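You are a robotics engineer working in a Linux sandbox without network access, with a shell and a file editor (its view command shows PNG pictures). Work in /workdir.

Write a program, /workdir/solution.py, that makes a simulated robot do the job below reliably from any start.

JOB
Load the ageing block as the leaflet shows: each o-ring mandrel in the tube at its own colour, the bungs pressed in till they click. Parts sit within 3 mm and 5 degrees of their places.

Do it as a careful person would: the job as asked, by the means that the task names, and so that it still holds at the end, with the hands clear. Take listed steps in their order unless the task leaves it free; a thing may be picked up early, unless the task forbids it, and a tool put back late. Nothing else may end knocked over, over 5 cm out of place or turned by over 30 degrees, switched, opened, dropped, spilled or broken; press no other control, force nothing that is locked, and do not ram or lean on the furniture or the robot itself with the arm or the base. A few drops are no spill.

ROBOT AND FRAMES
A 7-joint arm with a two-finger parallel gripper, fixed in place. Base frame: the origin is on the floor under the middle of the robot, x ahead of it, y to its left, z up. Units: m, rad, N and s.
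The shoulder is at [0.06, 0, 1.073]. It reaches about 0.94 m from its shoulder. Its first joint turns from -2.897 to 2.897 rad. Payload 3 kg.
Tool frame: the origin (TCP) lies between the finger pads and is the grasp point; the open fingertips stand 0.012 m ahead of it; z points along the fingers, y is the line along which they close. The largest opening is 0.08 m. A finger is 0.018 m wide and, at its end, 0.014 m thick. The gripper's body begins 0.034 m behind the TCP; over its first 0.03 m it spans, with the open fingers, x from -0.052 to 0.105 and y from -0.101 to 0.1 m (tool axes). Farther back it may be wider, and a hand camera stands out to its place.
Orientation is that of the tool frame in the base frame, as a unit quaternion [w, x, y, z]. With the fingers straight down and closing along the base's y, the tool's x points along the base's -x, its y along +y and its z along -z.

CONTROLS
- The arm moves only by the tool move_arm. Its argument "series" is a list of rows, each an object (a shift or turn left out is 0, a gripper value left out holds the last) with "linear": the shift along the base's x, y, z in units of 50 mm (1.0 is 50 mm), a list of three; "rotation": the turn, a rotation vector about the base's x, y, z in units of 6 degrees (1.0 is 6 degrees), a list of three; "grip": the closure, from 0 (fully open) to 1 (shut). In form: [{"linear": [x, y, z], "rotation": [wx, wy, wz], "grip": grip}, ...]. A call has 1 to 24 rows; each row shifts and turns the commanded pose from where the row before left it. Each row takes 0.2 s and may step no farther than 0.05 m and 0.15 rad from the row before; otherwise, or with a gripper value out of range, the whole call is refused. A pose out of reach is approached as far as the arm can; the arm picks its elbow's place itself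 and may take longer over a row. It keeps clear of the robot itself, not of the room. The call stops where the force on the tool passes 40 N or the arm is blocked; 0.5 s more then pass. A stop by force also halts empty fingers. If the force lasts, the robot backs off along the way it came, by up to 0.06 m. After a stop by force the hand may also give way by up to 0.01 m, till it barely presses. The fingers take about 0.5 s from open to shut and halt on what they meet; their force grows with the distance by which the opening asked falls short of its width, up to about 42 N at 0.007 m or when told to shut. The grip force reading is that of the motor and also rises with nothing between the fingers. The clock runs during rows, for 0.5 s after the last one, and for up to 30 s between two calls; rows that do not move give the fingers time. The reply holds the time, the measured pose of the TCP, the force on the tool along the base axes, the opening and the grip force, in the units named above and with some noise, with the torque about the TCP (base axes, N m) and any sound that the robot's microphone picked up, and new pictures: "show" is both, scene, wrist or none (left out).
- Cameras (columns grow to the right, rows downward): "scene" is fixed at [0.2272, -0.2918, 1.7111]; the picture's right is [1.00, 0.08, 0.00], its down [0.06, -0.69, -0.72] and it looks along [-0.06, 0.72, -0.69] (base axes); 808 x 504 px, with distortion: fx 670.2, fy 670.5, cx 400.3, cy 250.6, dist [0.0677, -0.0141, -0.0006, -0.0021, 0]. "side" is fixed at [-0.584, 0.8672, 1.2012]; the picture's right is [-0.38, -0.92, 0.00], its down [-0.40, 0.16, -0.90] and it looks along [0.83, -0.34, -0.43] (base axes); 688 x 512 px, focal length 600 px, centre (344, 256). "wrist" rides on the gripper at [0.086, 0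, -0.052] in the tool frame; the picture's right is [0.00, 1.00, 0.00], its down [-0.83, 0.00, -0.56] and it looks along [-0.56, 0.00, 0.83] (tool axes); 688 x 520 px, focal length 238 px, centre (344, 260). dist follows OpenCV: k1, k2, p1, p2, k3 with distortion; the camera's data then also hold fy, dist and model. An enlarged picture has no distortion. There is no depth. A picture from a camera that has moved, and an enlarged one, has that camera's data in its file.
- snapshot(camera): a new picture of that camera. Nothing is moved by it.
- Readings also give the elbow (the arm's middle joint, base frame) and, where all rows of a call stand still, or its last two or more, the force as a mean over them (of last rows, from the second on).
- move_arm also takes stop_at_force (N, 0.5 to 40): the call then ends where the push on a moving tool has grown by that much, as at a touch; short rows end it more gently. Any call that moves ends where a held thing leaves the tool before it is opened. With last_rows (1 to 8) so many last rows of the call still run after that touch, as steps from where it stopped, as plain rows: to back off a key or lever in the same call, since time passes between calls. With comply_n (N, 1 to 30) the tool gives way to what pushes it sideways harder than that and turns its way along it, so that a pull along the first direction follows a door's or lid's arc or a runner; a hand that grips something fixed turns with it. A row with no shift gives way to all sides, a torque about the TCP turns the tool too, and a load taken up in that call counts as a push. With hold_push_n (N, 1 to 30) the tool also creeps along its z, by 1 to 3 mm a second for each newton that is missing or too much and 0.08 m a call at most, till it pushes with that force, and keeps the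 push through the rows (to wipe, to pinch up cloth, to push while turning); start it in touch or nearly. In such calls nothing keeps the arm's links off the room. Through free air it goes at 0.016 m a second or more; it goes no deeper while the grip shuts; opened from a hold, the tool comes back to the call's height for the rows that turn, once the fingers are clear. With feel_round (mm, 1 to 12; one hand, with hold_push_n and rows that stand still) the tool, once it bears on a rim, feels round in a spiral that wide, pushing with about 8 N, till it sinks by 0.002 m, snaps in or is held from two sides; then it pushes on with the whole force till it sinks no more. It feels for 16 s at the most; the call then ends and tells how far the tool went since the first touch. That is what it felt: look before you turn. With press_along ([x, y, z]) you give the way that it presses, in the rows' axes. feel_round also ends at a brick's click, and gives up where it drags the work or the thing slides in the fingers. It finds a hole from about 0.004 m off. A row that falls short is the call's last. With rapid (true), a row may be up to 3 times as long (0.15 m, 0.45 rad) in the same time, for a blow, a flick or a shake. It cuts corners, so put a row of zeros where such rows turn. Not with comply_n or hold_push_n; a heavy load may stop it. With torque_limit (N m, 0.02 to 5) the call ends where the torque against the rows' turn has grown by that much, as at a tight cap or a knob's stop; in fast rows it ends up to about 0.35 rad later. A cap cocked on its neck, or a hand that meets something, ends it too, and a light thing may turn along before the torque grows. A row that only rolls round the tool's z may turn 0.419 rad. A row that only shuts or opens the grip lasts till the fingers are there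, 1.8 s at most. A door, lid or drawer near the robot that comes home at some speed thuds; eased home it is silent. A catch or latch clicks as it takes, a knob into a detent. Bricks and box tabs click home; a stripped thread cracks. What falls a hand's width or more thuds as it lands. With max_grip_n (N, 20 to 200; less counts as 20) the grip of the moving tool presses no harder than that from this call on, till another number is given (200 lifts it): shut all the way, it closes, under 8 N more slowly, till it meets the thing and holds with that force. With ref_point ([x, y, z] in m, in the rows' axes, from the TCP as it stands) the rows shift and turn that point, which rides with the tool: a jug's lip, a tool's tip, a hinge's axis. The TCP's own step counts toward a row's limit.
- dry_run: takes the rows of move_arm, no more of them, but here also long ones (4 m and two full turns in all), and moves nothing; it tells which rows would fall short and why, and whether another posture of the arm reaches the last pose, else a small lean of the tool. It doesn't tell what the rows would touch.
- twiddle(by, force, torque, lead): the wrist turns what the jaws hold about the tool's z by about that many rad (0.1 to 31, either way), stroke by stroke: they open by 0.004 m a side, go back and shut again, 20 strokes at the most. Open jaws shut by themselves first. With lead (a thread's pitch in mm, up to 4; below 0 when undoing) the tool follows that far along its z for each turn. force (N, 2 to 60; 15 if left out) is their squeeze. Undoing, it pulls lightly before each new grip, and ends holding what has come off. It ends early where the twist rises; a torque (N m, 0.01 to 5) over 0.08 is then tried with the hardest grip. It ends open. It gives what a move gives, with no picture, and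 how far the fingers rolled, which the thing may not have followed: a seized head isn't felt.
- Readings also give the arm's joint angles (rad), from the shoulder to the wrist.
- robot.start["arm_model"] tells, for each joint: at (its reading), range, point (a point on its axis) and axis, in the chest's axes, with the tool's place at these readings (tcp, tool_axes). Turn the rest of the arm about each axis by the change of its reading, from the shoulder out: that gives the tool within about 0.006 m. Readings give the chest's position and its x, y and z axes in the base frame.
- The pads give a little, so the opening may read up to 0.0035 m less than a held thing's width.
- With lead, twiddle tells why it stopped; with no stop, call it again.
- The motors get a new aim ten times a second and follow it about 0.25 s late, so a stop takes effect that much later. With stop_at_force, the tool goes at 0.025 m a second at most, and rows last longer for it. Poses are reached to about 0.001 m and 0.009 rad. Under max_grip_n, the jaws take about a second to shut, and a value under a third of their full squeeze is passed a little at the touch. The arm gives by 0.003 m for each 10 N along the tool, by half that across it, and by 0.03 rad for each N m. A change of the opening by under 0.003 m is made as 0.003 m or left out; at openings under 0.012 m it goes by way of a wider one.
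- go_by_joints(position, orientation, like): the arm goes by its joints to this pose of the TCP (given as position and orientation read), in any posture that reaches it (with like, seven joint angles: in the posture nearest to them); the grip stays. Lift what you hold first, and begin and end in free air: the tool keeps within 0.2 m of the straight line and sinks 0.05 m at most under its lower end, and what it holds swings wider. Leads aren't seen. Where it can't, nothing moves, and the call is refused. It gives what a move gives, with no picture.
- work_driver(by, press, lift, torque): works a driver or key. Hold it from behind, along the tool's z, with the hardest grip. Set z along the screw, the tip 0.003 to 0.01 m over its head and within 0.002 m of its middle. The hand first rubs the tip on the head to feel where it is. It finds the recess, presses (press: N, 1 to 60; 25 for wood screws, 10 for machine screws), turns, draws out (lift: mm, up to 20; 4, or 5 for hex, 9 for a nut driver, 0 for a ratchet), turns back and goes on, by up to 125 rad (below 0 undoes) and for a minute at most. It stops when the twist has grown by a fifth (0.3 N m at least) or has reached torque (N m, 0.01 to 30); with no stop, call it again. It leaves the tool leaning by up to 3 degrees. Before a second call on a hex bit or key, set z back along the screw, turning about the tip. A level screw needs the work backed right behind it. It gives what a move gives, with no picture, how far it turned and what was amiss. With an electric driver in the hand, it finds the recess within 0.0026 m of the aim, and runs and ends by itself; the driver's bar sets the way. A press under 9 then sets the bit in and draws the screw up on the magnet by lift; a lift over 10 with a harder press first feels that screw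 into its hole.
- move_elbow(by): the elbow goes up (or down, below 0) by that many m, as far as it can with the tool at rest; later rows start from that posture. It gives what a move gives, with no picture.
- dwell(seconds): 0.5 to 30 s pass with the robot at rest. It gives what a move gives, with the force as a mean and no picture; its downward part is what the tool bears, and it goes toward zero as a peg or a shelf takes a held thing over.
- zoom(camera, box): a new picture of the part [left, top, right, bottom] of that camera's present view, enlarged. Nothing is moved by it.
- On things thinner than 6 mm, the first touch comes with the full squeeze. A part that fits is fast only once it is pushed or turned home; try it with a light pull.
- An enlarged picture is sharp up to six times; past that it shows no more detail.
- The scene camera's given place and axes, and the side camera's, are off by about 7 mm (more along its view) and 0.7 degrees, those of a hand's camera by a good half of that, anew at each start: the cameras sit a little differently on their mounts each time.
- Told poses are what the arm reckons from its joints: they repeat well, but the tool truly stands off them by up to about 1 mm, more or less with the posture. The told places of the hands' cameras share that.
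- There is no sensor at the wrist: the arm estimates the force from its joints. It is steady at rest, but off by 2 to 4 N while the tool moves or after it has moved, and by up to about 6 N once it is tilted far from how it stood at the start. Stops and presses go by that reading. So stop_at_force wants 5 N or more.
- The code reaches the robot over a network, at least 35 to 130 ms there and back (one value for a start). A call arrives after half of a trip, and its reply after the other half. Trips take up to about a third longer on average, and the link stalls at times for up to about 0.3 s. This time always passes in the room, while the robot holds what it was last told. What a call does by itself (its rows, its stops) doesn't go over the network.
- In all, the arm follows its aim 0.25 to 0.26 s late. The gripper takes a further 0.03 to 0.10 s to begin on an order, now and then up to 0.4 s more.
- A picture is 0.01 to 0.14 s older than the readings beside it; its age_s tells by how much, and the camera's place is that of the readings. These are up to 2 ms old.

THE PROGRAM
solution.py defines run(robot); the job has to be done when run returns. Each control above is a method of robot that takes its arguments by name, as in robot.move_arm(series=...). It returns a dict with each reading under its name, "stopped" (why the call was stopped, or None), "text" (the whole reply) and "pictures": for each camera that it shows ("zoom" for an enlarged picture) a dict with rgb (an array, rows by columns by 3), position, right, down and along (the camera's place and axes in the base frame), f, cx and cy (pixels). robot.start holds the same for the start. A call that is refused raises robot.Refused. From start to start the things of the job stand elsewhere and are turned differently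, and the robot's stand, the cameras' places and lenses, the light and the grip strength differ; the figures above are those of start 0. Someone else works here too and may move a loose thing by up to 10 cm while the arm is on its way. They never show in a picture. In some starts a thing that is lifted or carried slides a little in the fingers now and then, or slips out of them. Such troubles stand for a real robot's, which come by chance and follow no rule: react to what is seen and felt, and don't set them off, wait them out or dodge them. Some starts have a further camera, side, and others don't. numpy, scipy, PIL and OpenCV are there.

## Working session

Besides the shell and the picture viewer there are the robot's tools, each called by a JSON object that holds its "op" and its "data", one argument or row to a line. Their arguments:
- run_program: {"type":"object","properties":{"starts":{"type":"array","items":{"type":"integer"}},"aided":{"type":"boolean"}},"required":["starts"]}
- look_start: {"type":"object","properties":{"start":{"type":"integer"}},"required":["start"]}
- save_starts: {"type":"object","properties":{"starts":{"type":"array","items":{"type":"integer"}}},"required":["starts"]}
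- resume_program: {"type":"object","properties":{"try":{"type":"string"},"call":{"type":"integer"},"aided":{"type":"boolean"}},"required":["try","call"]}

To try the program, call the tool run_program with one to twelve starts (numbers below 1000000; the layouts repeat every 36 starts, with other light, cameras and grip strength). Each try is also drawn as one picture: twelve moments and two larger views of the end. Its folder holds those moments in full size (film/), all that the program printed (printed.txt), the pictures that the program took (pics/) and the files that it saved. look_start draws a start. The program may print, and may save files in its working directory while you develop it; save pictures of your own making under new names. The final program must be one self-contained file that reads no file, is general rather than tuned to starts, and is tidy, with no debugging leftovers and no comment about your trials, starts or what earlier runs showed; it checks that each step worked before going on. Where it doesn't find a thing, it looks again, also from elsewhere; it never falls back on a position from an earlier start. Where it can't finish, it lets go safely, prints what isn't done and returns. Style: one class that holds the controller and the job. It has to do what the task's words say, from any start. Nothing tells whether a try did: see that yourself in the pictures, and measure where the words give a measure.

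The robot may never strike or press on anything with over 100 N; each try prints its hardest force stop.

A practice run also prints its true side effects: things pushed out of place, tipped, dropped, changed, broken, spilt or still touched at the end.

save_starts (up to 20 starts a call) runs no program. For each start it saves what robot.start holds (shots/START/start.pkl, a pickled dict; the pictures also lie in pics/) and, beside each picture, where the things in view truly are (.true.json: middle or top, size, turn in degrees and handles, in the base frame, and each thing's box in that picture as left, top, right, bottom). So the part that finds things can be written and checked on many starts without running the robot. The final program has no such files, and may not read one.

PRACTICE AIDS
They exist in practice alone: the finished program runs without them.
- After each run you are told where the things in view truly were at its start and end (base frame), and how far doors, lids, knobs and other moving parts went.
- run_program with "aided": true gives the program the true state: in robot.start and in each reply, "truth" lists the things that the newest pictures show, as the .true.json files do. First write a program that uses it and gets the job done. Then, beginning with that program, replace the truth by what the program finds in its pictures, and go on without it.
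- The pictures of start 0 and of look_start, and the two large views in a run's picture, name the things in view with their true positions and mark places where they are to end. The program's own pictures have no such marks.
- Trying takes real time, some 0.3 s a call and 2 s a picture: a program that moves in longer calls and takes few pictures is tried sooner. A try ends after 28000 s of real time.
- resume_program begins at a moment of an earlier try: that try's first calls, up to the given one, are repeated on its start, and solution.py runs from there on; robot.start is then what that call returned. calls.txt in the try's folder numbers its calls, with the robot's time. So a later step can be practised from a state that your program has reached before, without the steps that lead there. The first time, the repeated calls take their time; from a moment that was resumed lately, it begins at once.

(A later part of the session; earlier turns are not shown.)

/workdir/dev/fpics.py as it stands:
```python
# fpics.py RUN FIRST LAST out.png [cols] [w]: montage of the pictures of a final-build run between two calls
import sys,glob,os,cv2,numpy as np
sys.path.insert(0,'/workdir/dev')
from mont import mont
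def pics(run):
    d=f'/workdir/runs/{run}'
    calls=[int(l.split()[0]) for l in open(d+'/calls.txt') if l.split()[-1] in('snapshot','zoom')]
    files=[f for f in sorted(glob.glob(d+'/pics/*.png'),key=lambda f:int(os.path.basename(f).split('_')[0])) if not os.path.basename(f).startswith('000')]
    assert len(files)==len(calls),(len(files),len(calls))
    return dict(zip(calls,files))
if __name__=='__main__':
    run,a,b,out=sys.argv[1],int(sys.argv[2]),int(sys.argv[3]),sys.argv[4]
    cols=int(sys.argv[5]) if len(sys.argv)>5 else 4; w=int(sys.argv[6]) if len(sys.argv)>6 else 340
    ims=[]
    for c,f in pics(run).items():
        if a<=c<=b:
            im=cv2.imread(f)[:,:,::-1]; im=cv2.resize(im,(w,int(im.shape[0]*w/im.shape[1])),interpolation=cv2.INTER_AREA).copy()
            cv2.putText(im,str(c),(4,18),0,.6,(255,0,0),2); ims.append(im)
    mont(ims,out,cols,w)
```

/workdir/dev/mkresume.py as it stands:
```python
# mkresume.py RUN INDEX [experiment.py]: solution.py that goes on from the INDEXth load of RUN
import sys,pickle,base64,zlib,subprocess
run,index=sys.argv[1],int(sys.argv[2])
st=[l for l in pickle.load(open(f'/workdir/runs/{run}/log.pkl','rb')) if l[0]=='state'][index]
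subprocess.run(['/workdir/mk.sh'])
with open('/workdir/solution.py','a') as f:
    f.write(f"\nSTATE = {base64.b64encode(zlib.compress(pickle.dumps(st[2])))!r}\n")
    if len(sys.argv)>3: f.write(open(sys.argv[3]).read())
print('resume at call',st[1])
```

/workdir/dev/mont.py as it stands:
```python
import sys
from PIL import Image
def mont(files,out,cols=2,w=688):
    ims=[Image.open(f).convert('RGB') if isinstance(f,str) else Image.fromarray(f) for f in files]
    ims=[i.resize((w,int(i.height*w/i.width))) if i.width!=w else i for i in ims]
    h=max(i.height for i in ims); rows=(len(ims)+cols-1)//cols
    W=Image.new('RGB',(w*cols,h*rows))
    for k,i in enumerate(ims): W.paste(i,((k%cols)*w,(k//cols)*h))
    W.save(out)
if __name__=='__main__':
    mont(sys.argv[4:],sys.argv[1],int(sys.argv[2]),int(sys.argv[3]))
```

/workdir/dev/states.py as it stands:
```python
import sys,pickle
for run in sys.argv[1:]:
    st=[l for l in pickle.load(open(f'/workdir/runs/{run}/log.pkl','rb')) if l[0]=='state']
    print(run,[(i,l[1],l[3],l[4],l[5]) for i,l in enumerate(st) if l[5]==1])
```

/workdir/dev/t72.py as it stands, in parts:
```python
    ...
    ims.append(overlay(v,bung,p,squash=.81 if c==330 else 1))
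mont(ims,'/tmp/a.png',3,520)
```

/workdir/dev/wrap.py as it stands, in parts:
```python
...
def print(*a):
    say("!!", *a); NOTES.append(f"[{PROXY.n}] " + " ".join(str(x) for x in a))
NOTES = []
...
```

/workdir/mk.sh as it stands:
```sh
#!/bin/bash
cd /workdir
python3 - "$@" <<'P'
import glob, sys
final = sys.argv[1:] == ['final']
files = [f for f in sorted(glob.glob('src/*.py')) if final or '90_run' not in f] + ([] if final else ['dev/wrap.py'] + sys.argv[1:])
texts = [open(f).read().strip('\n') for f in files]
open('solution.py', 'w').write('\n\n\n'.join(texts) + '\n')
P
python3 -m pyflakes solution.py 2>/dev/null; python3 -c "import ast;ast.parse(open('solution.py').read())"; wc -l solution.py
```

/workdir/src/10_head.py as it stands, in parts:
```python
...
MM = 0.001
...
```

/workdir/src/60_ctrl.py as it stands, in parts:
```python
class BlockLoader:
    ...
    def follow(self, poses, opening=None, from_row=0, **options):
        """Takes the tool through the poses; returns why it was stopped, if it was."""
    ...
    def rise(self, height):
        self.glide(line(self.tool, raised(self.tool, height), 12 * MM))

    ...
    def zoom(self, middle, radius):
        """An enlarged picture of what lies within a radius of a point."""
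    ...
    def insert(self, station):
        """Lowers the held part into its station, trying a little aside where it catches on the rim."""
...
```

{"op": "run_program", "data": {
  "starts": [254,255,256,257,258,259,260,261,262,263,264,265]
}}

```text
start 254: the program ran to its end; ended at 586 s after 425 calls; force stops 0; side effects: none; picture: runs/079_start254/film.png
truly, at the start (base frame, m): ageing block middle [0.452, 0.632, 0.757], turned -48.0 degrees; ageing tube middle [0.22, 0.646, 0.772], turned -65.0 degrees; ageing tube middle [0.182, 0.717, 0.772], turned -175.0 degrees; ageing tube middle [0.137, 0.667, 0.772], turned 31.0 degrees; ageing tube middle [0.309, 0.807, 0.776], turned 34.0 degrees; o-ring mandrel middle [0.593, 0.532, 0.762], turned 133.0 degrees; o-ring mandrel middle [0.419, 0.342, 0.762], turned -15.0 degrees; o-ring mandrel middle [0.548, 0.396, 0.762], turned 102.0 degrees; o-ring mandrel middle [0.47, 0.416, 0.762], turned 92.0 degrees; vent pipe middle [0.385, 0.489, 0.766], turned 24.0 degrees; vent pipe middle [0.404, 0.447, 0.766], turned 24.0 degrees; vent pipe middle [0.427, 0.507, 0.766], turned 24.0 degrees; vent pipe middle [0.446, 0.465, 0.766], turned 24.0 degrees; bored bung middle [0.363, 0.568, 0.742], turned -100.0 degrees; bored bung middle [0.322, 0.645, 0.742], turned 21.0 degrees; bored bung middle [0.335, 0.512, 0.742], turned -38.0 degrees
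truly, at the end (base frame, m): ageing block middle [0.452, 0.632, 0.757], turned -48.0 degrees; ageing tube middle [0.478, 0.616, 0.787], turned -72.0 degrees; ageing tube middle [0.402, 0.701, 0.787], turned -85.0 degrees; ageing tube middle [0.44, 0.658, 0.787], turned 62.0 degrees; ageing tube middle [0.516, 0.574, 0.787], turned 79.0 degrees; o-ring mandrel middle [0.402, 0.701, 0.781], turned -66.0 degrees; o-ring mandrel middle [0.441, 0.658, 0.781], turned -33.0 degrees; o-ring mandrel middle [0.479, 0.616, 0.781], turned 163.0 degrees; o-ring mandrel middle [0.516, 0.575, 0.781], turned 17.0 degrees; vent pipe middle [0.44, 0.658, 0.856], turned 14.0 degrees; vent pipe middle [0.401, 0.701, 0.856], turned 11.0 degrees; vent pipe middle [0.478, 0.616, 0.856], turned 13.0 degrees; vent pipe middle [0.516, 0.574, 0.856], turned -8.0 degrees; bored bung middle [0.516, 0.574, 0.83], turned -11.0 degrees; bored bung middle [0.44, 0.658, 0.83], turned 152.0 degrees; bored bung middle [0.478, 0.616, 0.83], turned 18.0 degrees

loaded 16 clicked 4 calls 425 real 889

start 255: the program ran to its end; ended at 611 s after 433 calls; force stops 0; side effects: none; picture: runs/079_start255/film.png
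truly, at the start (base frame, m): ageing block middle [0.635, 0.273, 0.757], turned -42.0 degrees; ageing tube middle [0.491, 0.429, 0.772], turned -129.0 degrees; ageing tube middle [0.429, 0.437, 0.772], turned 116.0 degrees; ageing tube middle [0.421, 0.526, 0.772], turned 91.0 degrees; ageing tube middle [0.622, 0.461, 0.776], turned 4.0 degrees; o-ring mandrel middle [0.635, 0.092, 0.762], turned -174.0 degrees; o-ring mandrel middle [0.583, -0.059, 0.762], turned -2.0 degrees; o-ring mandrel middle [0.672, 0.042, 0.762], turned -160.0 degrees; o-ring mandrel middle [0.495, -0.033, 0.762], turned 11.0 degrees; vent pipe middle [0.509, 0.108, 0.766], turned -2.0 degrees; vent pipe middle [0.508, 0.062, 0.766], turned -2.0 degrees; vent pipe middle [0.555, 0.106, 0.766], turned -2.0 degrees; vent pipe middle [0.554, 0.06, 0.766], turned -2.0 degrees; bored bung middle [0.416, 0.305, 0.742], turned 2.0 degrees; bored bung middle [0.47, 0.337, 0.742], turned 9.0 degrees; bored bung middle [0.456, 0.242, 0.742], turned -175.0 degrees
truly, at the end (base frame, m): ageing block middle [0.635, 0.273, 0.757], turned -42.0 degrees; ageing tube middle [0.704, 0.223, 0.787], turned -117.0 degrees; ageing tube middle [0.662, 0.261, 0.787], turned 108.0 degrees; ageing tube middle [0.619, 0.298, 0.787], turned 63.0 degrees; ageing tube middle [0.577, 0.337, 0.787], turned 51.0 degrees; o-ring mandrel middle [0.577, 0.338, 0.781], turned -86.0 degrees; o-ring mandrel middle [0.62, 0.298, 0.781], turned 58.0 degrees; o-ring mandrel middle [0.661, 0.261, 0.781], turned -139.0 degrees; o-ring mandrel middle [0.704, 0.222, 0.781], turned 75.0 degrees; vent pipe middle [0.577, 0.337, 0.856], turned -5.0 degrees; vent pipe middle [0.619, 0.299, 0.856], turned 25.0 degrees; vent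 pipe middle [0.662, 0.262, 0.856], turned -15.0 degrees; vent pipe middle [0.704, 0.222, 0.856], turned 15.0 degrees; bored bung middle [0.577, 0.337, 0.83], turned 51.0 degrees; bored bung middle [0.704, 0.223, 0.83], turned 63.0 degrees; bored bung middle [0.619, 0.298, 0.83], turned -117.0 degrees
[389] Setback: the pipe slipped out of the fingers.
loaded 16 clicked 4 calls 433 real 882

start 256: the program ran to its end; ended at 556 s after 411 calls; force stops 0; side effects: none; picture: runs/079_start256/film.png
truly, at the start (base frame, m): ageing block middle [0.249, -0.575, 0.757], turned 0.0 degrees; ageing tube middle [0.531, -0.332, 0.772], turned -25.0 degrees; ageing tube middle [0.319, -0.465, 0.772], turned -39.0 degrees; ageing tube middle [0.606, -0.483, 0.772], turned -20.0 degrees; ageing tube middle [0.411, -0.478, 0.776], turned -103.0 degrees; o-ring mandrel middle [-0.058, -0.575, 0.762], turned -33.0 degrees; o-ring mandrel middle [0.053, -0.493, 0.762], turned 78.0 degrees; o-ring mandrel middle [-0.012, -0.447, 0.762], turned -63.0 degrees; o-ring mandrel middle [-0.073, -0.434, 0.762], turned -100.0 degrees; vent pipe middle [0.183, -0.447, 0.766], turned -80.0 degrees; vent pipe middle [0.137, -0.455, 0.766], turned -80.0 degrees; vent pipe middle [0.191, -0.492, 0.766], turned -80.0 degrees; vent pipe middle [0.146, -0.5, 0.766], turned -80.0 degrees; bored bung middle [0.342, -0.358, 0.742], turned -41.0 degrees; bored bung middle [0.258, -0.369, 0.742], turned -123.0 degrees; bored bung middle [0.067, -0.312, 0.742], turned 62.0 degrees
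truly, at the end (base frame, m): ageing block middle [0.249, -0.575, 0.757], turned 0.0 degrees; ageing tube middle [0.335, -0.565, 0.787], turned 12.0 degrees; ageing tube middle [0.163, -0.565, 0.787], turned -43.0 degrees; ageing tube middle [0.22, -0.565, 0.787], turned -23.0 degrees; ageing tube middle [0.277, -0.566, 0.787], turned -122.0 degrees; o-ring mandrel middle [0.164, -0.565, 0.781], turned -31.0 degrees; o-ring mandrel middle [0.22, -0.566, 0.781], turned -172.0 degrees; o-ring mandrel middle [0.277, -0.566, 0.781], turned 7.0 degrees; o-ring mandrel middle [0.335, -0.565, 0.781], turned -20.0 degrees; vent pipe middle [0.164, -0.566, 0.856], turned -121.0 degrees; vent pipe middle [0.221, -0.566, 0.856], turned -79.0 degrees; vent pipe middle [0.277, -0.566, 0.856], turned -48.0 degrees; vent pipe middle [0.335, -0.565, 0.856], turned -140.0 degrees; bored bung middle [0.164, -0.565, 0.83], turned 47.0 degrees; bored bung middle [0.22, -0.565, 0.83], turned -23.0 degrees; bored bung middle [0.335, -0.565, 0.83], turned -168.0 degrees

loaded 16 clicked 4 calls 411 real 792

start 257: the program ran to its end; ended at 2206 s after 1019 calls; force stops 0; side effects: none; picture: runs/079_start257/film.png
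truly, at the start (base frame, m): ageing block middle [0.338, 0.579, 0.757], turned -43.0 degrees; ageing tube middle [-0.056, 0.808, 0.772], turned -104.0 degrees; ageing tube middle [0.085, 0.761, 0.776], turned 51.0 degrees; ageing tube middle [0.076, 0.851, 0.776], turned 51.0 degrees; ageing tube middle [0.215, 0.731, 0.772], turned -74.0 degrees; o-ring mandrel middle [0.349, 0.392, 0.762], turned -27.0 degrees; o-ring mandrel middle [0.213, 0.422, 0.762], turned 16.0 degrees; o-ring mandrel middle [0.486, 0.352, 0.762], turned 41.0 degrees; o-ring mandrel middle [0.289, 0.34, 0.762], turned 65.0 degrees; vent pipe middle [0.444, 0.472, 0.766], turned 36.0 degrees; vent pipe middle [0.471, 0.434, 0.766], turned 36.0 degrees; vent pipe middle [0.482, 0.499, 0.766], turned 36.0 degrees; vent pipe middle [0.509, 0.461, 0.766], turned 36.0 degrees; bored bung middle [0.058, 0.5, 0.742], turned -121.0 degrees; bored bung middle [0.151, 0.602, 0.742], turned -62.0 degrees; bored bung middle [0.107, 0.441, 0.742], turned -6.0 degrees
truly, at the end (base frame, m): ageing block middle [0.338, 0.579, 0.757], turned -43.0 degrees; ageing tube middle [0.364, 0.566, 0.787], turned -89.0 degrees; ageing tube middle [0.322, 0.604, 0.787], turned 175.0 degrees; ageing tube middle [0.407, 0.527, 0.787], turned 60.0 degrees; ageing tube middle [0.281, 0.643, 0.787], turned -30.0 degrees; o-ring mandrel middle [0.28, 0.643, 0.781], turned 23.0 degrees; o-ring mandrel middle [0.321, 0.605, 0.781], turned 128.0 degrees; o-ring mandrel middle [0.364, 0.566, 0.781], turned 58.0 degrees; o-ring mandrel middle [0.406, 0.527, 0.781], turned 56.0 degrees; vent pipe middle [0.445, 0.472, 0.766], turned 36.0 degrees; vent pipe middle [0.281, 0.643, 0.856], turned 38.0 degrees; vent pipe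 middle [0.364, 0.566, 0.856], turned -15.0 degrees; vent pipe middle [0.322, 0.604, 0.856], turned 10.0 degrees; bored bung middle [0.281, 0.643, 0.83], turned -30.0 degrees; bored bung middle [0.169, 0.084, 0.061], turned -151.0 degrees; bored bung middle [0.322, 0.604, 0.83], turned 175.0 degrees
[305] Setback: the bung slipped out of the fingers.
[359] Setback: the bung isn't where it was.
[452] Setback: no bung is to be seen.
[550] Setback: no bung is to be seen.
[656] Setback: no bung is to be seen.
[793] Setback: no bung is to be seen.
[950] Setback: no bung is to be seen.
[1019] Not done: the green station, from its bung on.
loaded 14 clicked 3 calls 1019 real 2947

start 258: the program ran to its end; ended at 616 s after 427 calls; force stops 0; side effects: none; picture: runs/079_start258/film.png
truly, at the start (base frame, m): ageing block middle [0.581, 0.424, 0.757], turned 148.0 degrees; ageing tube middle [0.264, 0.487, 0.772], turned -85.0 degrees; ageing tube middle [0.215, 0.43, 0.772], turned 13.0 degrees; ageing tube middle [0.285, 0.711, 0.772], turned 167.0 degrees; ageing tube middle [0.373, 0.648, 0.776], turned 63.0 degrees; o-ring mandrel middle [0.696, 0.248, 0.762], turned 74.0 degrees; o-ring mandrel middle [0.65, 0.207, 0.762], turned 106.0 degrees; o-ring mandrel middle [0.646, 0.104, 0.762], turned 54.0 degrees; o-ring mandrel middle [0.631, 0.013, 0.762], turned -101.0 degrees; vent pipe middle [0.51, 0.19, 0.766], turned 61.0 degrees; vent pipe middle [0.55, 0.167, 0.766], turned 61.0 degrees; vent pipe middle [0.533, 0.23, 0.766], turned 61.0 degrees; vent pipe middle [0.573, 0.207, 0.766], turned 61.0 degrees; bored bung middle [0.318, 0.382, 0.742], turned -28.0 degrees; bored bung middle [0.436, 0.54, 0.742], turned -175.0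 degrees; bored bung middle [0.427, 0.351, 0.742], turned -144.0 degrees
truly, at the end (base frame, m): ageing block middle [0.581, 0.424, 0.757], turned 148.0 degrees; ageing tube middle [0.552, 0.431, 0.787], turned -19.0 degrees; ageing tube middle [0.648, 0.371, 0.787], turned -172.0 degrees; ageing tube middle [0.6, 0.401, 0.787], turned -172.0 degrees; ageing tube middle [0.503, 0.462, 0.787], turned 125.0 degrees; o-ring mandrel middle [0.648, 0.37, 0.781], turned -40.0 degrees; o-ring mandrel middle [0.6, 0.402, 0.781], turned -146.0 degrees; o-ring mandrel middle [0.551, 0.432, 0.781], turned -150.0 degrees; o-ring mandrel middle [0.504, 0.462, 0.781], turned -17.0 degrees; vent pipe middle [0.551, 0.431, 0.856], turned 95.0 degrees; vent pipe middle [0.648, 0.372, 0.856], turned 85.0 degrees; vent pipe middle [0.503, 0.461, 0.856], turned 81.0 degrees; vent pipe middle [0.599, 0.401, 0.856], turned 93.0 degrees; bored bung middle [0.6, 0.401, 0.83], turned 8.0 degrees; bored bung middle [0.503, 0.462, 0.83], turned 35.0 degrees; bored bung middle [0.648, 0.371, 0.83], turned 98.0 degrees

loaded 16 clicked 4 calls 427 real 916

start 259: the program ran to its end; ended at 568 s after 411 calls; force stops 0; side effects: none; picture: runs/079_start259/film.png
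truly, at the start (base frame, m): ageing block middle [0.22, 0.656, 0.757], turned -35.0 degrees; ageing tube middle [-0.112, 0.676, 0.776], turned 57.0 degrees; ageing tube middle [0.083, 0.636, 0.772], turned -141.0 degrees; ageing tube middle [0.013, 0.8, 0.772], turned -176.0 degrees; ageing tube middle [0.081, 0.76, 0.772], turned 91.0 degrees; o-ring mandrel middle [0.338, 0.523, 0.762], turned 89.0 degrees; o-ring mandrel middle [0.261, 0.346, 0.762], turned -27.0 degrees; o-ring mandrel middle [0.344, 0.36, 0.762], turned 130.0 degrees; o-ring mandrel middle [0.244, 0.284, 0.762], turned -74.0 degrees; vent pipe middle [0.374, 0.46, 0.766], turned 26.0 degrees; vent pipe middle [0.395, 0.418, 0.766], turned 26.0 degrees; vent pipe middle [0.416, 0.48, 0.766], turned 26.0 degrees; vent pipe middle [0.436, 0.439, 0.766], turned 26.0 degrees; bored bung middle [0.045, 0.557, 0.742], turned 81.0 degrees; bored bung middle [0.12, 0.527, 0.742], turned -110.0 degrees; bored bung middle [0.24, 0.484, 0.742], turned 175.0 degrees
truly, at the end (base frame, m): ageing block middle [0.22, 0.656, 0.757], turned -35.0 degrees; ageing tube middle [0.202, 0.679, 0.787], turned 164.0 degrees; ageing tube middle [0.155, 0.712, 0.787], turned -73.0 degrees; ageing tube middle [0.295, 0.615, 0.787], turned -100.0 degrees; ageing tube middle [0.249, 0.647, 0.787], turned -2.0 degrees; o-ring mandrel middle [0.155, 0.712, 0.781], turned -173.0 degrees; o-ring mandrel middle [0.202, 0.68, 0.781], turned 65.0 degrees; o-ring mandrel middle [0.248, 0.647, 0.781], turned 71.0 degrees; o-ring mandrel middle [0.295, 0.614, 0.781], turned -33.0 degrees; vent pipe middle [0.155, 0.712, 0.856], turned 25.0 degrees; vent pipe middle [0.202, 0.679, 0.856], turned 48.0 degrees; vent pipe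 middle [0.248, 0.647, 0.856], turned 25.0 degrees; vent pipe middle [0.295, 0.616, 0.856], turned 45.0 degrees; bored bung middle [0.202, 0.679, 0.83], turned -106.0 degrees; bored bung middle [0.295, 0.615, 0.83], turned -10.0 degrees; bored bung middle [0.155, 0.712, 0.83], turned -73.0 degrees

loaded 16 clicked 4 calls 411 real 827

start 260: the program ran to its end; ended at 587 s after 408 calls; force stops 0; side effects: none; picture: runs/079_start260/film.png
truly, at the start (base frame, m): ageing block middle [0.687, 0.324, 0.757], turned -119.0 degrees; ageing tube middle [0.517, 0.533, 0.772], turned -43.0 degrees; ageing tube middle [0.485, 0.605, 0.772], turned -101.0 degrees; ageing tube middle [0.573, 0.659, 0.772], turned -94.0 degrees; ageing tube middle [0.683, 0.505, 0.776], turned -3.0 degrees; o-ring mandrel middle [0.743, 0.069, 0.762], turned -94.0 degrees; o-ring mandrel middle [0.523, 0.07, 0.762], turned 132.0 degrees; o-ring mandrel middle [0.743, 0.01, 0.762], turned 11.0 degrees; o-ring mandrel middle [0.559, 0.019, 0.762], turned 108.0 degrees; vent pipe middle [0.572, 0.173, 0.766], turned 0.0 degrees; vent pipe middle [0.572, 0.127, 0.766], turned 0.0 degrees; vent pipe middle [0.618, 0.173, 0.766], turned 0.0 degrees; vent pipe middle [0.618, 0.127, 0.766], turned 0.0 degrees; bored bung middle [0.474, 0.42, 0.742], turned 80.0 degrees; bored bung middle [0.538, 0.449, 0.742], turned -19.0 degrees; bored bung middle [0.533, 0.287, 0.742], turned -72.0 degrees
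truly, at the end (base frame, m): ageing block middle [0.687, 0.324, 0.757], turned -119.0 degrees; ageing tube middle [0.736, 0.394, 0.787], turned -63.0 degrees; ageing tube middle [0.709, 0.345, 0.787], turned -52.0 degrees; ageing tube middle [0.653, 0.244, 0.787], turned -78.0 degrees; ageing tube middle [0.681, 0.295, 0.787], turned 127.0 degrees; o-ring mandrel middle [0.737, 0.394, 0.781], turned -62.0 degrees; o-ring mandrel middle [0.708, 0.345, 0.781], turned 176.0 degrees; o-ring mandrel middle [0.68, 0.295, 0.781], turned 157.0 degrees; o-ring mandrel middle [0.654, 0.244, 0.781], turned 113.0 degrees; vent pipe middle [0.737, 0.394, 0.856], turned -55.0 degrees; vent pipe middle [0.71, 0.345, 0.856], turned -25.0 degrees; vent pipe middle [0.654, 0.244, 0.856], turned -26.0 degrees; vent pipe middle [0.68, 0.295, 0.856], turned -55.0 degrees; bored bung middle [0.681, 0.295, 0.83], turned -143.0 degrees; bored bung middle [0.709, 0.345, 0.83], turned 38.0 degrees; bored bung middle [0.653, 0.244, 0.83], turned 12.0 degrees

loaded 16 clicked 4 calls 408 real 882

start 261: the program ran to its end; ended at 576 s after 406 calls; force stops 0; side effects: none; picture: runs/079_start261/film.png
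truly, at the start (base frame, m): ageing block middle [0.632, 0.249, 0.757], turned -118.0 degrees; ageing tube middle [0.458, 0.514, 0.772], turned -28.0 degrees; ageing tube middle [0.494, 0.346, 0.772], turned -132.0 degrees; ageing tube middle [0.645, 0.642, 0.772], turned -14.0 degrees; ageing tube middle [0.591, 0.432, 0.776], turned 6.0 degrees; o-ring mandrel middle [0.466, -0.03, 0.762], turned 66.0 degrees; o-ring mandrel middle [0.422, 0.066, 0.762], turned -81.0 degrees; o-ring mandrel middle [0.527, -0.056, 0.762], turned 127.0 degrees; o-ring mandrel middle [0.476, -0.119, 0.762], turned -165.0 degrees; vent pipe middle [0.592, 0.066, 0.766], turned -13.0 degrees; vent pipe middle [0.582, 0.022, 0.766], turned -13.0 degrees; vent pipe middle [0.637, 0.056, 0.766], turned -13.0 degrees; vent pipe middle [0.627, 0.011, 0.766], turned -13.0 degrees; bored bung middle [0.499, 0.26, 0.742], turned 150.0 degrees; bored bung middle [0.433, 0.32, 0.742], turned 170.0 degrees; bored bung middle [0.51, 0.094, 0.742], turned -1.0 degrees
truly, at the end (base frame, m): ageing block middle [0.632, 0.249, 0.757], turned -118.0 degrees; ageing tube middle [0.627, 0.219, 0.787], turned -51.0 degrees; ageing tube middle [0.653, 0.27, 0.787], turned -91.0 degrees; ageing tube middle [0.6, 0.168, 0.787], turned -8.0 degrees; ageing tube middle [0.68, 0.32, 0.787], turned 44.0 degrees; o-ring mandrel middle [0.68, 0.321, 0.781], turned 140.0 degrees; o-ring mandrel middle [0.653, 0.27, 0.781], turned -37.0 degrees; o-ring mandrel middle [0.627, 0.219, 0.781], turned 66.0 degrees; o-ring mandrel middle [0.601, 0.169, 0.781], turned -121.0 degrees; vent pipe middle [0.679, 0.321, 0.856], turned -55.0 degrees; vent pipe middle [0.653, 0.27, 0.856], turned -25.0 degrees; vent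 pipe middle [0.601, 0.169, 0.856], turned -15.0 degrees; vent pipe middle [0.626, 0.219, 0.856], turned -55.0 degrees; bored bung middle [0.6, 0.169, 0.83], turned -98.0 degrees; bored bung middle [0.68, 0.32, 0.83], turned -136.0 degrees; bored bung middle [0.653, 0.27, 0.83], turned 89.0 degrees

loaded 16 clicked 4 calls 406 real 839

start 262: the program ran to its end; ended at 665 s after 468 calls; force stops 0; side effects: none; picture: runs/079_start262/film.png
truly, at the start (base frame, m): ageing block middle [0.166, 0.63, 0.757], turned -25.0 degrees; ageing tube middle [-0.205, 0.72, 0.772], turned -78.0 degrees; ageing tube middle [-0.184, 0.616, 0.772], turned 54.0 degrees; ageing tube middle [0.009, 0.726, 0.772], turned 153.0 degrees; ageing tube middle [-0.043, 0.673, 0.776], turned 42.0 degrees; o-ring mandrel middle [0.331, 0.413, 0.762], turned 10.0 degrees; o-ring mandrel middle [0.202, 0.377, 0.762], turned -81.0 degrees; o-ring mandrel middle [0.321, 0.351, 0.762], turned 21.0 degrees; o-ring mandrel middle [0.308, 0.294, 0.762], turned 56.0 degrees; vent pipe middle [0.255, 0.494, 0.766], turned 22.0 degrees; vent pipe middle [0.273, 0.452, 0.766], turned 22.0 degrees; vent pipe middle [0.298, 0.512, 0.766], turned 22.0 degrees; vent pipe middle [0.315, 0.469, 0.766], turned 22.0 degrees; bored bung middle [0.0, 0.593, 0.742], turned -78.0 degrees; bored bung middle [0.027, 0.477, 0.742], turned -10.0 degrees; bored bung middle [0.085, 0.525, 0.742], turned 178.0 degrees
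truly, at the end (base frame, m): ageing block middle [0.166, 0.63, 0.757], turned -25.0 degrees; ageing tube middle [0.248, 0.602, 0.787], turned -52.0 degrees; ageing tube middle [0.145, 0.651, 0.787], turned 92.0 degrees; ageing tube middle [0.195, 0.626, 0.787], turned -116.0 degrees; ageing tube middle [0.093, 0.675, 0.787], turned -164.0 degrees; o-ring mandrel middle [0.093, 0.674, 0.781], turned -145.0 degrees; o-ring mandrel middle [0.145, 0.65, 0.781], turned -73.0 degrees; o-ring mandrel middle [0.196, 0.626, 0.781], turned 124.0 degrees; o-ring mandrel middle [0.248, 0.601, 0.781], turned 106.0 degrees; vent pipe middle [0.145, 0.651, 0.856], turned 35.0 degrees; vent pipe middle [0.195, 0.626, 0.856], turned 0.0 degrees; vent pipe middle [0.248, 0.602, 0.856], turned 25.0 degrees; vent pipe middle [0.092, 0.675, 0.856], turned 37.0 degrees; bored bung middle [0.248, 0.602, 0.83], turned 38.0 degrees; bored bung middle [0.145, 0.651, 0.83], turned 92.0 degrees; bored bung middle [0.093, 0.675, 0.83], turned -74.0 degrees
[343] Setback: the pipe slipped out of the fingers.
[421] Setback: the pipe slipped out of the fingers.
loaded 16 clicked 4 calls 468 real 940

start 263: the program ran to its end; ended at 2580 s after 1021 calls; force stops 0; side effects: ab tube1 broken; picture: runs/079_start263/film.png
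truly, at the start (base frame, m): ageing block middle [0.731, 0.227, 0.757], turned -85.0 degrees; ageing tube middle [0.611, 0.597, 0.772], turned -107.0 degrees; ageing tube middle [0.476, 0.49, 0.772], turned 15.0 degrees; ageing tube middle [0.746, 0.548, 0.772], turned 100.0 degrees; ageing tube middle [0.535, 0.345, 0.772], turned 122.0 degrees; o-ring mandrel middle [0.75, 0.043, 0.762], turned 166.0 degrees; o-ring mandrel middle [0.559, -0.029, 0.762], turned -69.0 degrees; o-ring mandrel middle [0.654, -0.069, 0.762], turned 23.0 degrees; o-ring mandrel middle [0.487, -0.068, 0.762], turned 75.0 degrees; vent pipe middle [0.572, 0.073, 0.766], turned 0.0 degrees; vent pipe middle [0.572, 0.027, 0.766], turned 0.0 degrees; vent pipe middle [0.618, 0.073, 0.766], turned 0.0 degrees; vent pipe middle [0.618, 0.027, 0.766], turned 0.0 degrees; bored bung middle [0.527, 0.28, 0.742], turned -130.0 degrees; bored bung middle [0.589, 0.193, 0.742], turned -75.0 degrees; bored bung middle [0.498, 0.162, 0.742], turned -66.0 degrees
truly, at the end (base frame, m): ageing block middle [0.731, 0.227, 0.757], turned -85.0 degrees; ageing tube middle [0.738, 0.257, 0.787], turned -40.0 degrees; ageing tube middle [-0.212, 12.538, -59.986], turned -122.0 degrees; ageing tube middle [0.743, 0.2, 0.787], turned 157.0 degrees; ageing tube middle [0.733, 0.313, 0.787], turned 141.0 degrees; o-ring mandrel middle [0.733, 0.313, 0.781], turned -172.0 degrees; o-ring mandrel middle [0.737, 0.257, 0.781], turned 24.0 degrees; o-ring mandrel middle [0.743, 0.2, 0.781], turned 98.0 degrees; o-ring mandrel middle [0.487, -0.068, 0.762], turned 75.0 degrees; vent pipe middle [0.733, 0.313, 0.856], turned 7.0 degrees; vent pipe middle [0.572, 0.027, 0.766], turned 0.0 degrees; vent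 pipe middle [0.738, 0.257, 0.856], turned -25.0 degrees; vent pipe middle [0.743, 0.199, 0.856], turned 10.0 degrees; bored bung middle [0.743, 0.2, 0.83], turned -23.0 degrees; bored bung middle [0.733, 0.313, 0.83], turned -39.0 degrees; bored bung middle [0.738, 0.257, 0.83], turned 50.0 degrees
[36] Setback: the tube slipped out of the fingers.
[212] Setback: no tube is to be seen.
[317] Setback: no tube is to be seen.
[414] Setback: no tube is to be seen.
[506] Setback: no tube is to be seen.
[617] Setback: no tube is to be seen.
[694] Setback: no tube is to be seen.
[810] Setback: no tube is to be seen.
[1021] Not done: the green station, from its tube on.
loaded 12 clicked 3 calls 1021 real 3414

start 264: the program ran to its end; ended at 769 s after 515 calls; force stops 0; side effects: none; picture: runs/079_start264/film.png
truly, at the start (base frame, m): ageing block middle [0.31, 0.566, 0.757], turned -22.0 degrees; ageing tube middle [-0.06, 0.671, 0.772], turned 123.0 degrees; ageing tube middle [0.008, 0.528, 0.772], turned 161.0 degrees; ageing tube middle [0.19, 0.689, 0.772], turned 27.0 degrees; ageing tube middle [0.149, 0.653, 0.772], turned -109.0 degrees; o-ring mandrel middle [0.426, 0.273, 0.762], turned -80.0 degrees; o-ring mandrel middle [0.266, 0.291, 0.762], turned 50.0 degrees; o-ring mandrel middle [0.511, 0.418, 0.762], turned -37.0 degrees; o-ring mandrel middle [0.354, 0.233, 0.762], turned 114.0 degrees; vent pipe middle [0.357, 0.378, 0.766], turned 35.0 degrees; vent pipe middle [0.384, 0.34, 0.766], turned 35.0 degrees; vent pipe middle [0.395, 0.404, 0.766], turned 35.0 degrees; vent pipe middle [0.421, 0.367, 0.766], turned 35.0 degrees; bored bung middle [0.095, 0.46, 0.742], turned 39.0 degrees; bored bung middle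 [0.172, 0.491, 0.742], turned -173.0 degrees; bored bung middle [0.267, 0.435, 0.742], turned 168.0 degrees
truly, at the end (base frame, m): ageing block middle [0.31, 0.566, 0.757], turned -22.0 degrees; ageing tube middle [0.234, 0.606, 0.787], turned 145.0 degrees; ageing tube middle [0.339, 0.563, 0.787], turned -134.0 degrees; ageing tube middle [0.287, 0.585, 0.787], turned 37.0 degrees; ageing tube middle [0.392, 0.542, 0.787], turned -75.0 degrees; o-ring mandrel middle [0.235, 0.605, 0.781], turned -7.0 degrees; o-ring mandrel middle [0.288, 0.586, 0.781], turned 43.0 degrees; o-ring mandrel middle [0.339, 0.564, 0.781], turned 25.0 degrees; o-ring mandrel middle [0.391, 0.541, 0.781], turned 173.0 degrees; vent pipe middle [0.234, 0.605, 0.856], turned 32.0 degrees; vent pipe middle [0.287, 0.585, 0.856], turned 55.0 degrees; vent pipe middle [0.34, 0.563, 0.856], turned 15.0 degrees; vent pipe middle [0.392, 0.541, 0.856], turned 45.0 degrees; bored bung middle [0.339, 0.563, 0.83], turned 136.0 degrees; bored bung middle [0.287, 0.585, 0.83], turned -53.0 degrees; bored bung middle [0.392, 0.542, 0.83], turned -75.0 degrees
[41] Setback: the tube slipped out of the fingers.
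[292] Setback: a tube holder isn't where it was.
[378] Setback: the bung didn't click.
loaded 16 clicked 4 calls 515 real 1111

start 265: the program ran to its end; ended at 570 s after 418 calls; force stops 0; side effects: none; picture: runs/079_start265/film.png
truly, at the start (base frame, m): ageing block middle [0.566, -0.311, 0.757], turned -146.0 degrees; ageing tube middle [0.727, 0.073, 0.772], turned 63.0 degrees; ageing tube middle [0.576, 0.034, 0.772], turned -74.0 degrees; ageing tube middle [0.617, 0.075, 0.772], turned 61.0 degrees; ageing tube middle [0.596, -0.112, 0.772], turned 47.0 degrees; o-ring mandrel middle [0.417, -0.507, 0.762], turned 115.0 degrees; o-ring mandrel middle [0.281, -0.291, 0.762], turned -38.0 degrees; o-ring mandrel middle [0.263, -0.373, 0.762], turned 33.0 degrees; o-ring mandrel middle [0.302, -0.439, 0.762], turned 156.0 degrees; vent pipe middle [0.366, -0.236, 0.766], turned -47.0 degrees; vent pipe middle [0.333, -0.268, 0.766], turned -47.0 degrees; vent pipe middle [0.398, -0.27, 0.766], turned -47.0 degrees; vent pipe middle [0.364, -0.301, 0.766], turned -47.0 degrees; bored bung middle [0.474, -0.097, 0.742], turned 109.0 degrees; bored bung middle [0.539, -0.174, 0.742], turned 8.0 degrees; bored bung middle [0.412, -0.172, 0.742], turned -175.0 degrees
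truly, at the end (base frame, m): ageing block middle [0.566, -0.311, 0.757], turned -146.0 degrees; ageing tube middle [0.501, -0.366, 0.787], turned 114.0 degrees; ageing tube middle [0.548, -0.335, 0.787], turned -38.0 degrees; ageing tube middle [0.595, -0.302, 0.787], turned -167.0 degrees; ageing tube middle [0.643, -0.27, 0.787], turned 97.0 degrees; o-ring mandrel middle [0.642, -0.27, 0.781], turned -143.0 degrees; o-ring mandrel middle [0.594, -0.303, 0.781], turned 129.0 degrees; o-ring mandrel middle [0.548, -0.334, 0.781], turned 98.0 degrees; o-ring mandrel middle [0.5, -0.366, 0.781], turned -125.0 degrees; vent pipe middle [0.643, -0.271, 0.856], turned -79.0 degrees; vent pipe middle [0.596, -0.302, 0.856], turned -53.0 degrees; vent pipe middle [0.548, -0.335, 0.856], turned -80.0 degrees; vent pipe middle [0.501, -0.366, 0.856], turned -61.0 degrees; bored bung middle [0.643, -0.27, 0.83], turned -173.0 degrees; bored bung middle [0.595, -0.302, 0.83], turned -167.0 degrees; bored bung middle [0.548, -0.335, 0.83], turned -38.0 degrees

loaded 16 clicked 4 calls 418 real 836
```

```bash
cd /workdir; grep -E '^#(30[2-5]) ' runs/079_start257/texts.txt | cut -c1-420; grep -B6 -m1 'slipped' runs/079_start257/detail.txt | cut -c1-200;  grep -E '^#(3[3-6]) ' runs/079_start263/texts.txt | cut -c1-420; grep -B6 -m1 'slipped' runs/079_start263/detail.txt | cut -c1-200; python3 - <<'P'
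import sys; sys.path.insert(0,'dev')
from fpics import *
ims=[]
for run,cs in (('079_start257',(298,330)),('079_start263',(28,60))):
    P=pics(run); sel=[c for c in P if cs[0]<=c<=cs[1] and 'wrist' in P[c]]; print(sel)
    for c in [sel[0],sel[1],sel[4],sel[5]]:
        im=cv2.imread(P[c])[:,:,::-1].copy(); cv2.putText(im,str(c),(4,28),0,1,(255,0,0),2); ims.append(im)
mont(ims,'/tmp/a.png',4,400)
P
```

```text
#302 zoom {'camera': 'wrist', 'box': [264, 273, 408, 416]} 3.64 times; it has an f, cx and cy of its own=
#303 move_arm {'series': 1} t=439.4 | position=[0.151, 0.6021, 0.7516] | force=[0.0, 0.2, 2.9] | mean force=[0.08, 0.29, 1.99] | grip_width=0.0262 | finger_force=34.8 | joint angles=[1.201, 0.726, 0.209, 1.939, -0.291, 0.506, 0.569]
#304 dry_run {'series': 1} every row is in reach=
#305 move_arm {'series': 19} stopped=stopped in row 4: the held thing left the tool; the commanded pose is now the measured one | t=440.9 | position=[0.1505, 0.6019, 0.8323] | force=[-1.9, 0.5, -0.7] | grip_width=0.0 | finger_force=29.0 | joint angles=[1.155, 0.548, 0.269, 1.991, -0.237, 0.63, 0.532] | stopped in row 4=the held thing left the tool; the commanded pose is now the measured one
   pushed 25 foot z -1.1 turn 114 snapped True Fmax 22.7
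   bung#292 0.88 dfoot [-0.2  0.4  0.3] dtop [-0.2  0.4  0.3]
bung 3 tilt 0 call 293 t 425.1: at [151. 602. 730.] turn -21 lean 0 hold [ 0.  0. 22.] open 49 plan s 0.3
   bung#297 0.87 dfoot [ 0.1  0.  -0.2] dtop [ 0.1  0.  -0.2]
   bung#302 0.74 dfoot [0.2 0.4 0. ] dtop [0.2 0.4 0. ]
   STOP 305 stopped in row 4: the held thing left the tool; the commanded pose is now the measured one
!! Setback: the bung slipped out of the fingers.
#33 zoom {'camera': 'wrist', 'box': [220, 178, 464, 422]} 2.13 times; it has an f, cx and cy of its own=
#34 move_arm {'series': 1} t=66.2 | position=[0.4762, 0.4897, 0.8061] | force=[0.0, 0.4, -1.0] | mean force=[-0.05, 0.48, -1.01] | grip_width=0.03 | finger_force=41.0 | joint angles=[0.834, 0.66, 0.033, 1.843, -0.026, 0.635, 0.012]
#35 dry_run {'series': 1} every row is in reach=
#36 move_arm {'series': 19} stopped=stopped in row 5: the held thing left the tool; the commanded pose is now the measured one | t=67.6 | position=[0.4761, 0.4899, 0.8892] | force=[1.7, 2.5, -0.8] | grip_width=0.0 | finger_force=26.1 | joint angles=[0.824, 0.504, 0.045, 1.855, -0.024, 0.778, 0.012] | stopped in row 5=the held thing left the tool; the commanded pose is now the measured one
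   block#12 0.95 d [-0.2 -0.1  0. ]
bench ['tube', 'pipe'] bun:0.88 bun:0.88 bun:0.87 bun:0.85 bla:0.72 blu:0.70 red:0.68 pip:0.65 gre:0.65 pip:0.65 tub:0.62 pip:0.57 tub:0.55 pip:0.54 tub:0.53 tub:0.51 call 25
tube 0 tilt 0 call 26 t 48.5: at [476. 490. 730.] turn 0 lean 0 hold [ 0.  0. 76.] open 46 plan s 3.7
   tube#29 0.54 dfoot [-0.1 -0.2 -0.1] dtop [-0.1 -0.2 -0.1]
   tube#33 0.54 dfoot [ 0.2  0.2 -0.2] dtop [ 0.2  0.2 -0.2]
   STOP 36 stopped in row 5: the held thing left the tool; the commanded pose is now the measured one
!! Setback: the tube slipped out of the fingers.
[307, 311, 315, 318, 320, 322, 324, 326, 328]
[28, 38, 41, 45, 48, 50, 53, 55, 57, 59]
```

View /tmp/a.png

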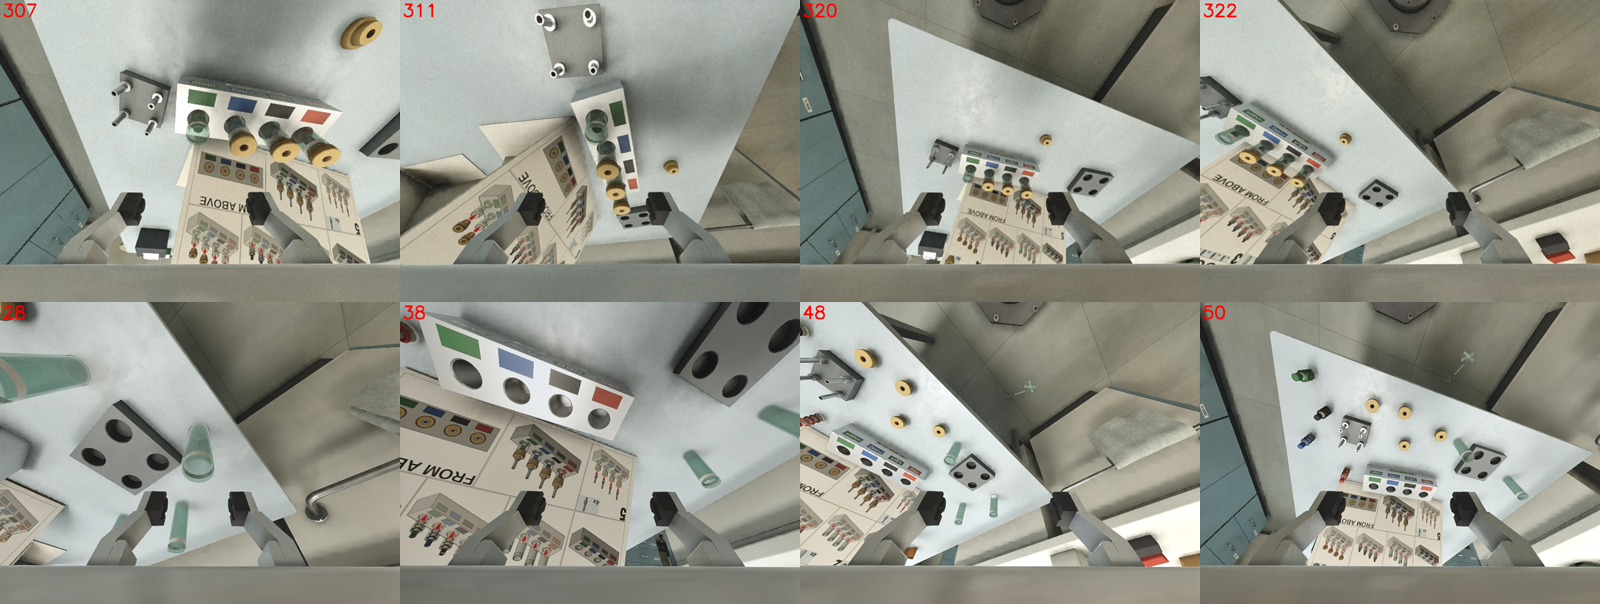

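```bash
cd /workdir && sed -n '/STOP 305/,/no bung is to be seen/p' runs/079_start257/detail.txt | cut -c1-170 | grep -v 'held#\|elbow' | head -40; awk '$1>=305 && $1<=362' runs/079_start257/calls.txt | awk '{printf "%s %s %s; ",$1,$2,substr($4,1,4)}'; python3 dev/fpics.py 079_start257 329 362 /tmp/a.png 5 300
```

```text
   STOP 305 stopped in row 4: the held thing left the tool; the commanded pose is now the measured one
!! Setback: the bung slipped out of the fingers.
   block#307 0.96 d [-0.  -0.2  0. ]
   bung#308 0.19 dfoot [-2.3 -0.6 -7.8] dtop [-2.3 -0.6 -7.8]
   not seated bung 3
   block#311 0.94 d [0.4 0.  0. ]
   bung#312 0.20 dfoot [ 2.3 -1.7 -8.4] dtop [ 2.3 -1.7 -8.4]
   not seated bung 3
   block#315 0.97 d [-0.5  0.2  0. ]
   bung#316 0.16 dfoot [-2.5 -0.9 -7.9] dtop [-2.5 -0.9 -7.9]
   not seated bung 3
   askew bung 0.2 foot-entry [-10.4  -0.5  -9.5] tilt 52 middle [402.3 533.2 827.5] s 4.2
   block#326 0.94 d [0.2 0.  0. ]
bench ['tube', 'pipe'] pip:0.67 pip:0.58 pip:0.57 pip:0.56 call 328
   lead bung 0.79 [174.  560.6 741.5] tilt 180 yaw 0
   lead bung 0.54 [175.5 559.1 741.5] tilt 0 yaw 0
   lead bung 0.48 [175.5 560.6 744.9] tilt 70 yaw -96
   lead bung 0.47 [175.5 559.1 744.9] tilt 70 yaw -72
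inspect [150.5 601.9 729.5] missing [('bung', None)]
   found bung None 0.86 [174.9 560.3 741.5] tilt 180 yaw 0
   -> True calls 328 336 s 18
bung 3 tilt 180 call 337 t 500.8: at [175. 560. 754.] turn 72 lean -50 hold [0. 0. 8.] open 49 plan s 5.0
   bung#341 0.87 dfoot [ 0.1  0.1 -0.1] dtop [ 0.1  0.1 -0.1]
   bung#345 0.91 dfoot [ 0.2 -0.  -0.1] dtop [ 0.2 -0.  -0.1]
put down call 346
   heard thud call 354
   heard thud call 355
   rest [ 79.3 459.  746. ] tilt 90
bung 3 tilt 90 call 356 t 536.1: at [ 79. 459. 746.] turn -7 lean -45 hold [-0. -0. 25.] open 49 plan s 0.3
   bung#359 0.19 dfoot [-15.6  -2.1  -0. ] dtop [-3.6 -8.   0. ]
!! Setback: the bung isn't where it was.
   block#361 0.96 d [-0.1  0.2  0. ]
   bung#362 0.19 dfoot [-2.3 -0.9 -7.4] dtop [-2.3 -0.9 -7.4]
   not seated bung 3
   block#364 0.93 d [ 0.2 -0.3  0. ]
   bung#365 0.19 dfoot [ 2.3 -2.1 -7.9] dtop [ 2.3 -2.1 -7.9]
   not seated bung 3
   block#368 0.97 d [-0.7 -0.2  0. ]
   bung#369 0.17 dfoot [-2.4 -1.4 -8.1] dtop [-2.4 -1.4 -8.1]
   not seated bung 3
305 440.9 move; 306 444.9 move; 307 445.0 snap; 308 445.1 zoom; 309 449.0 move; 310 449.9 move; 311 450.0 snap; 312 450.1 zoom; 313 455.6 move; 314 456.4 move; 315 456.5 snap; 316 456.6 zoom; 317 465.4 move; 318 465.4 snap; 319 468.7 move; 320 468.8 snap; 321 472.0 move; 322 472.1 snap; 323 475.3 move; 324 475.4 snap; 325 479.0 move; 326 479.1 snap; 327 482.7 move; 328 482.8 snap; 329 491.5 move; 330 491.6 zoom; 331 494.6 move; 332 494.7 zoom; 333 497.7 move; 334 497.8 zoom; 335 500.8 move; 336 500.9 zoom; 337 506.4 dry_; 338 511.9 move; 339 513.7 move; 340 513.8 snap; 341 513.9 zoom; 342 515.4 move; 343 517.4 move; 344 518.5 move; 345 518.6 zoom; 346 520.2 move; 347 520.4 dry_; 348 525.4 move; 349 526.3 move; 350 526.4 zoom; 351 529.1 move; 352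 530.4 move; 353 533.1 move; 354 534.1 move; 355 536.1 move; 356 536.4 dry_; 357 540.4 move; 358 540.4 snap; 359 540.6 zoom; 360 545.5 move; 361 545.6 snap; 362 545.8 zoom; 
```

View /tmp/a.png

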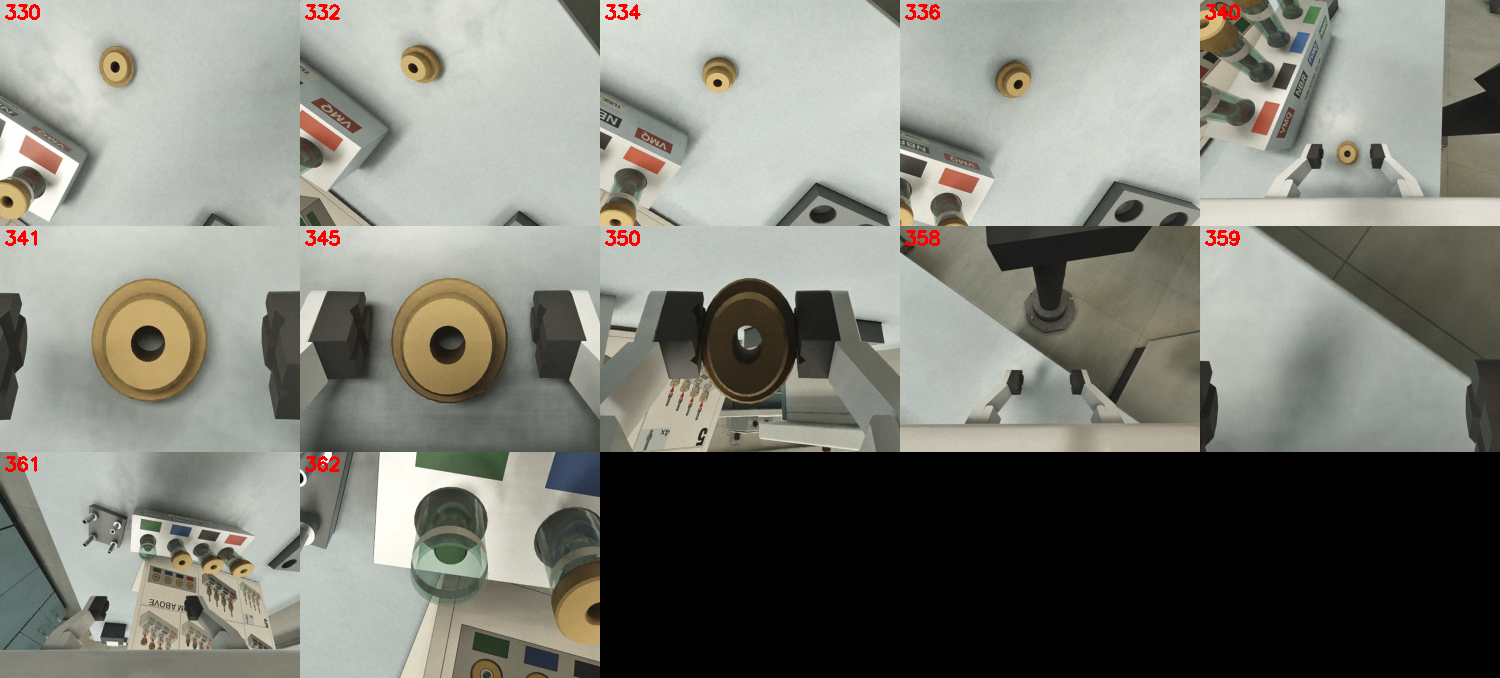

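```bash
cd /workdir && grep -E '^#(35[1-5]) ' runs/079_start257/texts.txt | cut -c1-330; python3 dev/states.py 079_start257 | tail -12 | head -6; cat > dev/x_rel.py <<'P'
def _exp(job):
    p=job.tool[:3,3].copy()
    def show(name):
        job.zoom(p,.06); NOTES.append(f"{name} call {job.robot.n} w {job.opening*1e3:.1f} F {job.force} z {job.tool[2,3]*1e3:.1f}")
    show('start')
    for w in (28,31,34,37,42,49):
        job.follow([job.tool]*2,w*MM); show(w)
    job.rise(.02); show('up')
EXPERIMENT=_exp
P
python3 dev/mkresume.py 079_start257 12 dev/x_rel.py
```

```text
#351 move_arm {'series': 4} t=529.1 | position=[0.0811, 0.4676, 0.775] | force=[-2.2, -1.2, 1.9] | mean force=[-1.95, -0.96, 1.87] | grip_width=0.0267 | finger_force=34.8 | joint angles=[1.888, 0.525, -0.37, 2.648, -0.218, -0.438, 0.426]
#352 move_arm {'series': 3} t=530.4 | position=[0.0809, 0.4665, 0.7751] | force=[-2.0, -0.6, 1.5] | mean force=[-2.05, -0.61, 1.55] | grip_width=0.0267 | finger_force=34.7 | joint angles=[1.871, 0.524, -0.36, 2.651, -0.23, -0.442, 0.431]
#353 move_arm {'series': 11, 'stop_at_force': 8} t=533.1 | position=[0.0802, 0.4667, 0.7502] | force=[-0.8, -0.5, 2.5] | grip_width=0.0267 | finger_force=34.1 | joint angles=[1.859, 0.616, -0.337, 2.613, -0.215, -0.497, 0.44]
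#354 move_arm {'series': 1} t=534.1 | position=[0.0802, 0.4667, 0.7502] | force=[-1.0, 0.2, 1.4] | mean force=[-0.95, 0.18, 1.51] | grip_width=0.0427 | finger_force=0.1 | joint angles=[1.859, 0.616, -0.337, 2.613, -0.215, -0.497, 0.44] | heard=thud
#355 move_arm {'series': 7} t=536.1 | position=[0.0804, 0.466, 0.8033] | force=[-1.9, 0.8, -0.6] | mean force=[-1.79, 0.64, -0.58] | grip_width=0.0427 | finger_force=0.1 | joint angles=[1.885, 0.414, -0.374, 2.69, -0.215, -0.372, 0.396] | heard=thud
079_start257 [(12, 305, 'bung', 3, 1)]
2146 solution.py
resume at call 305
```

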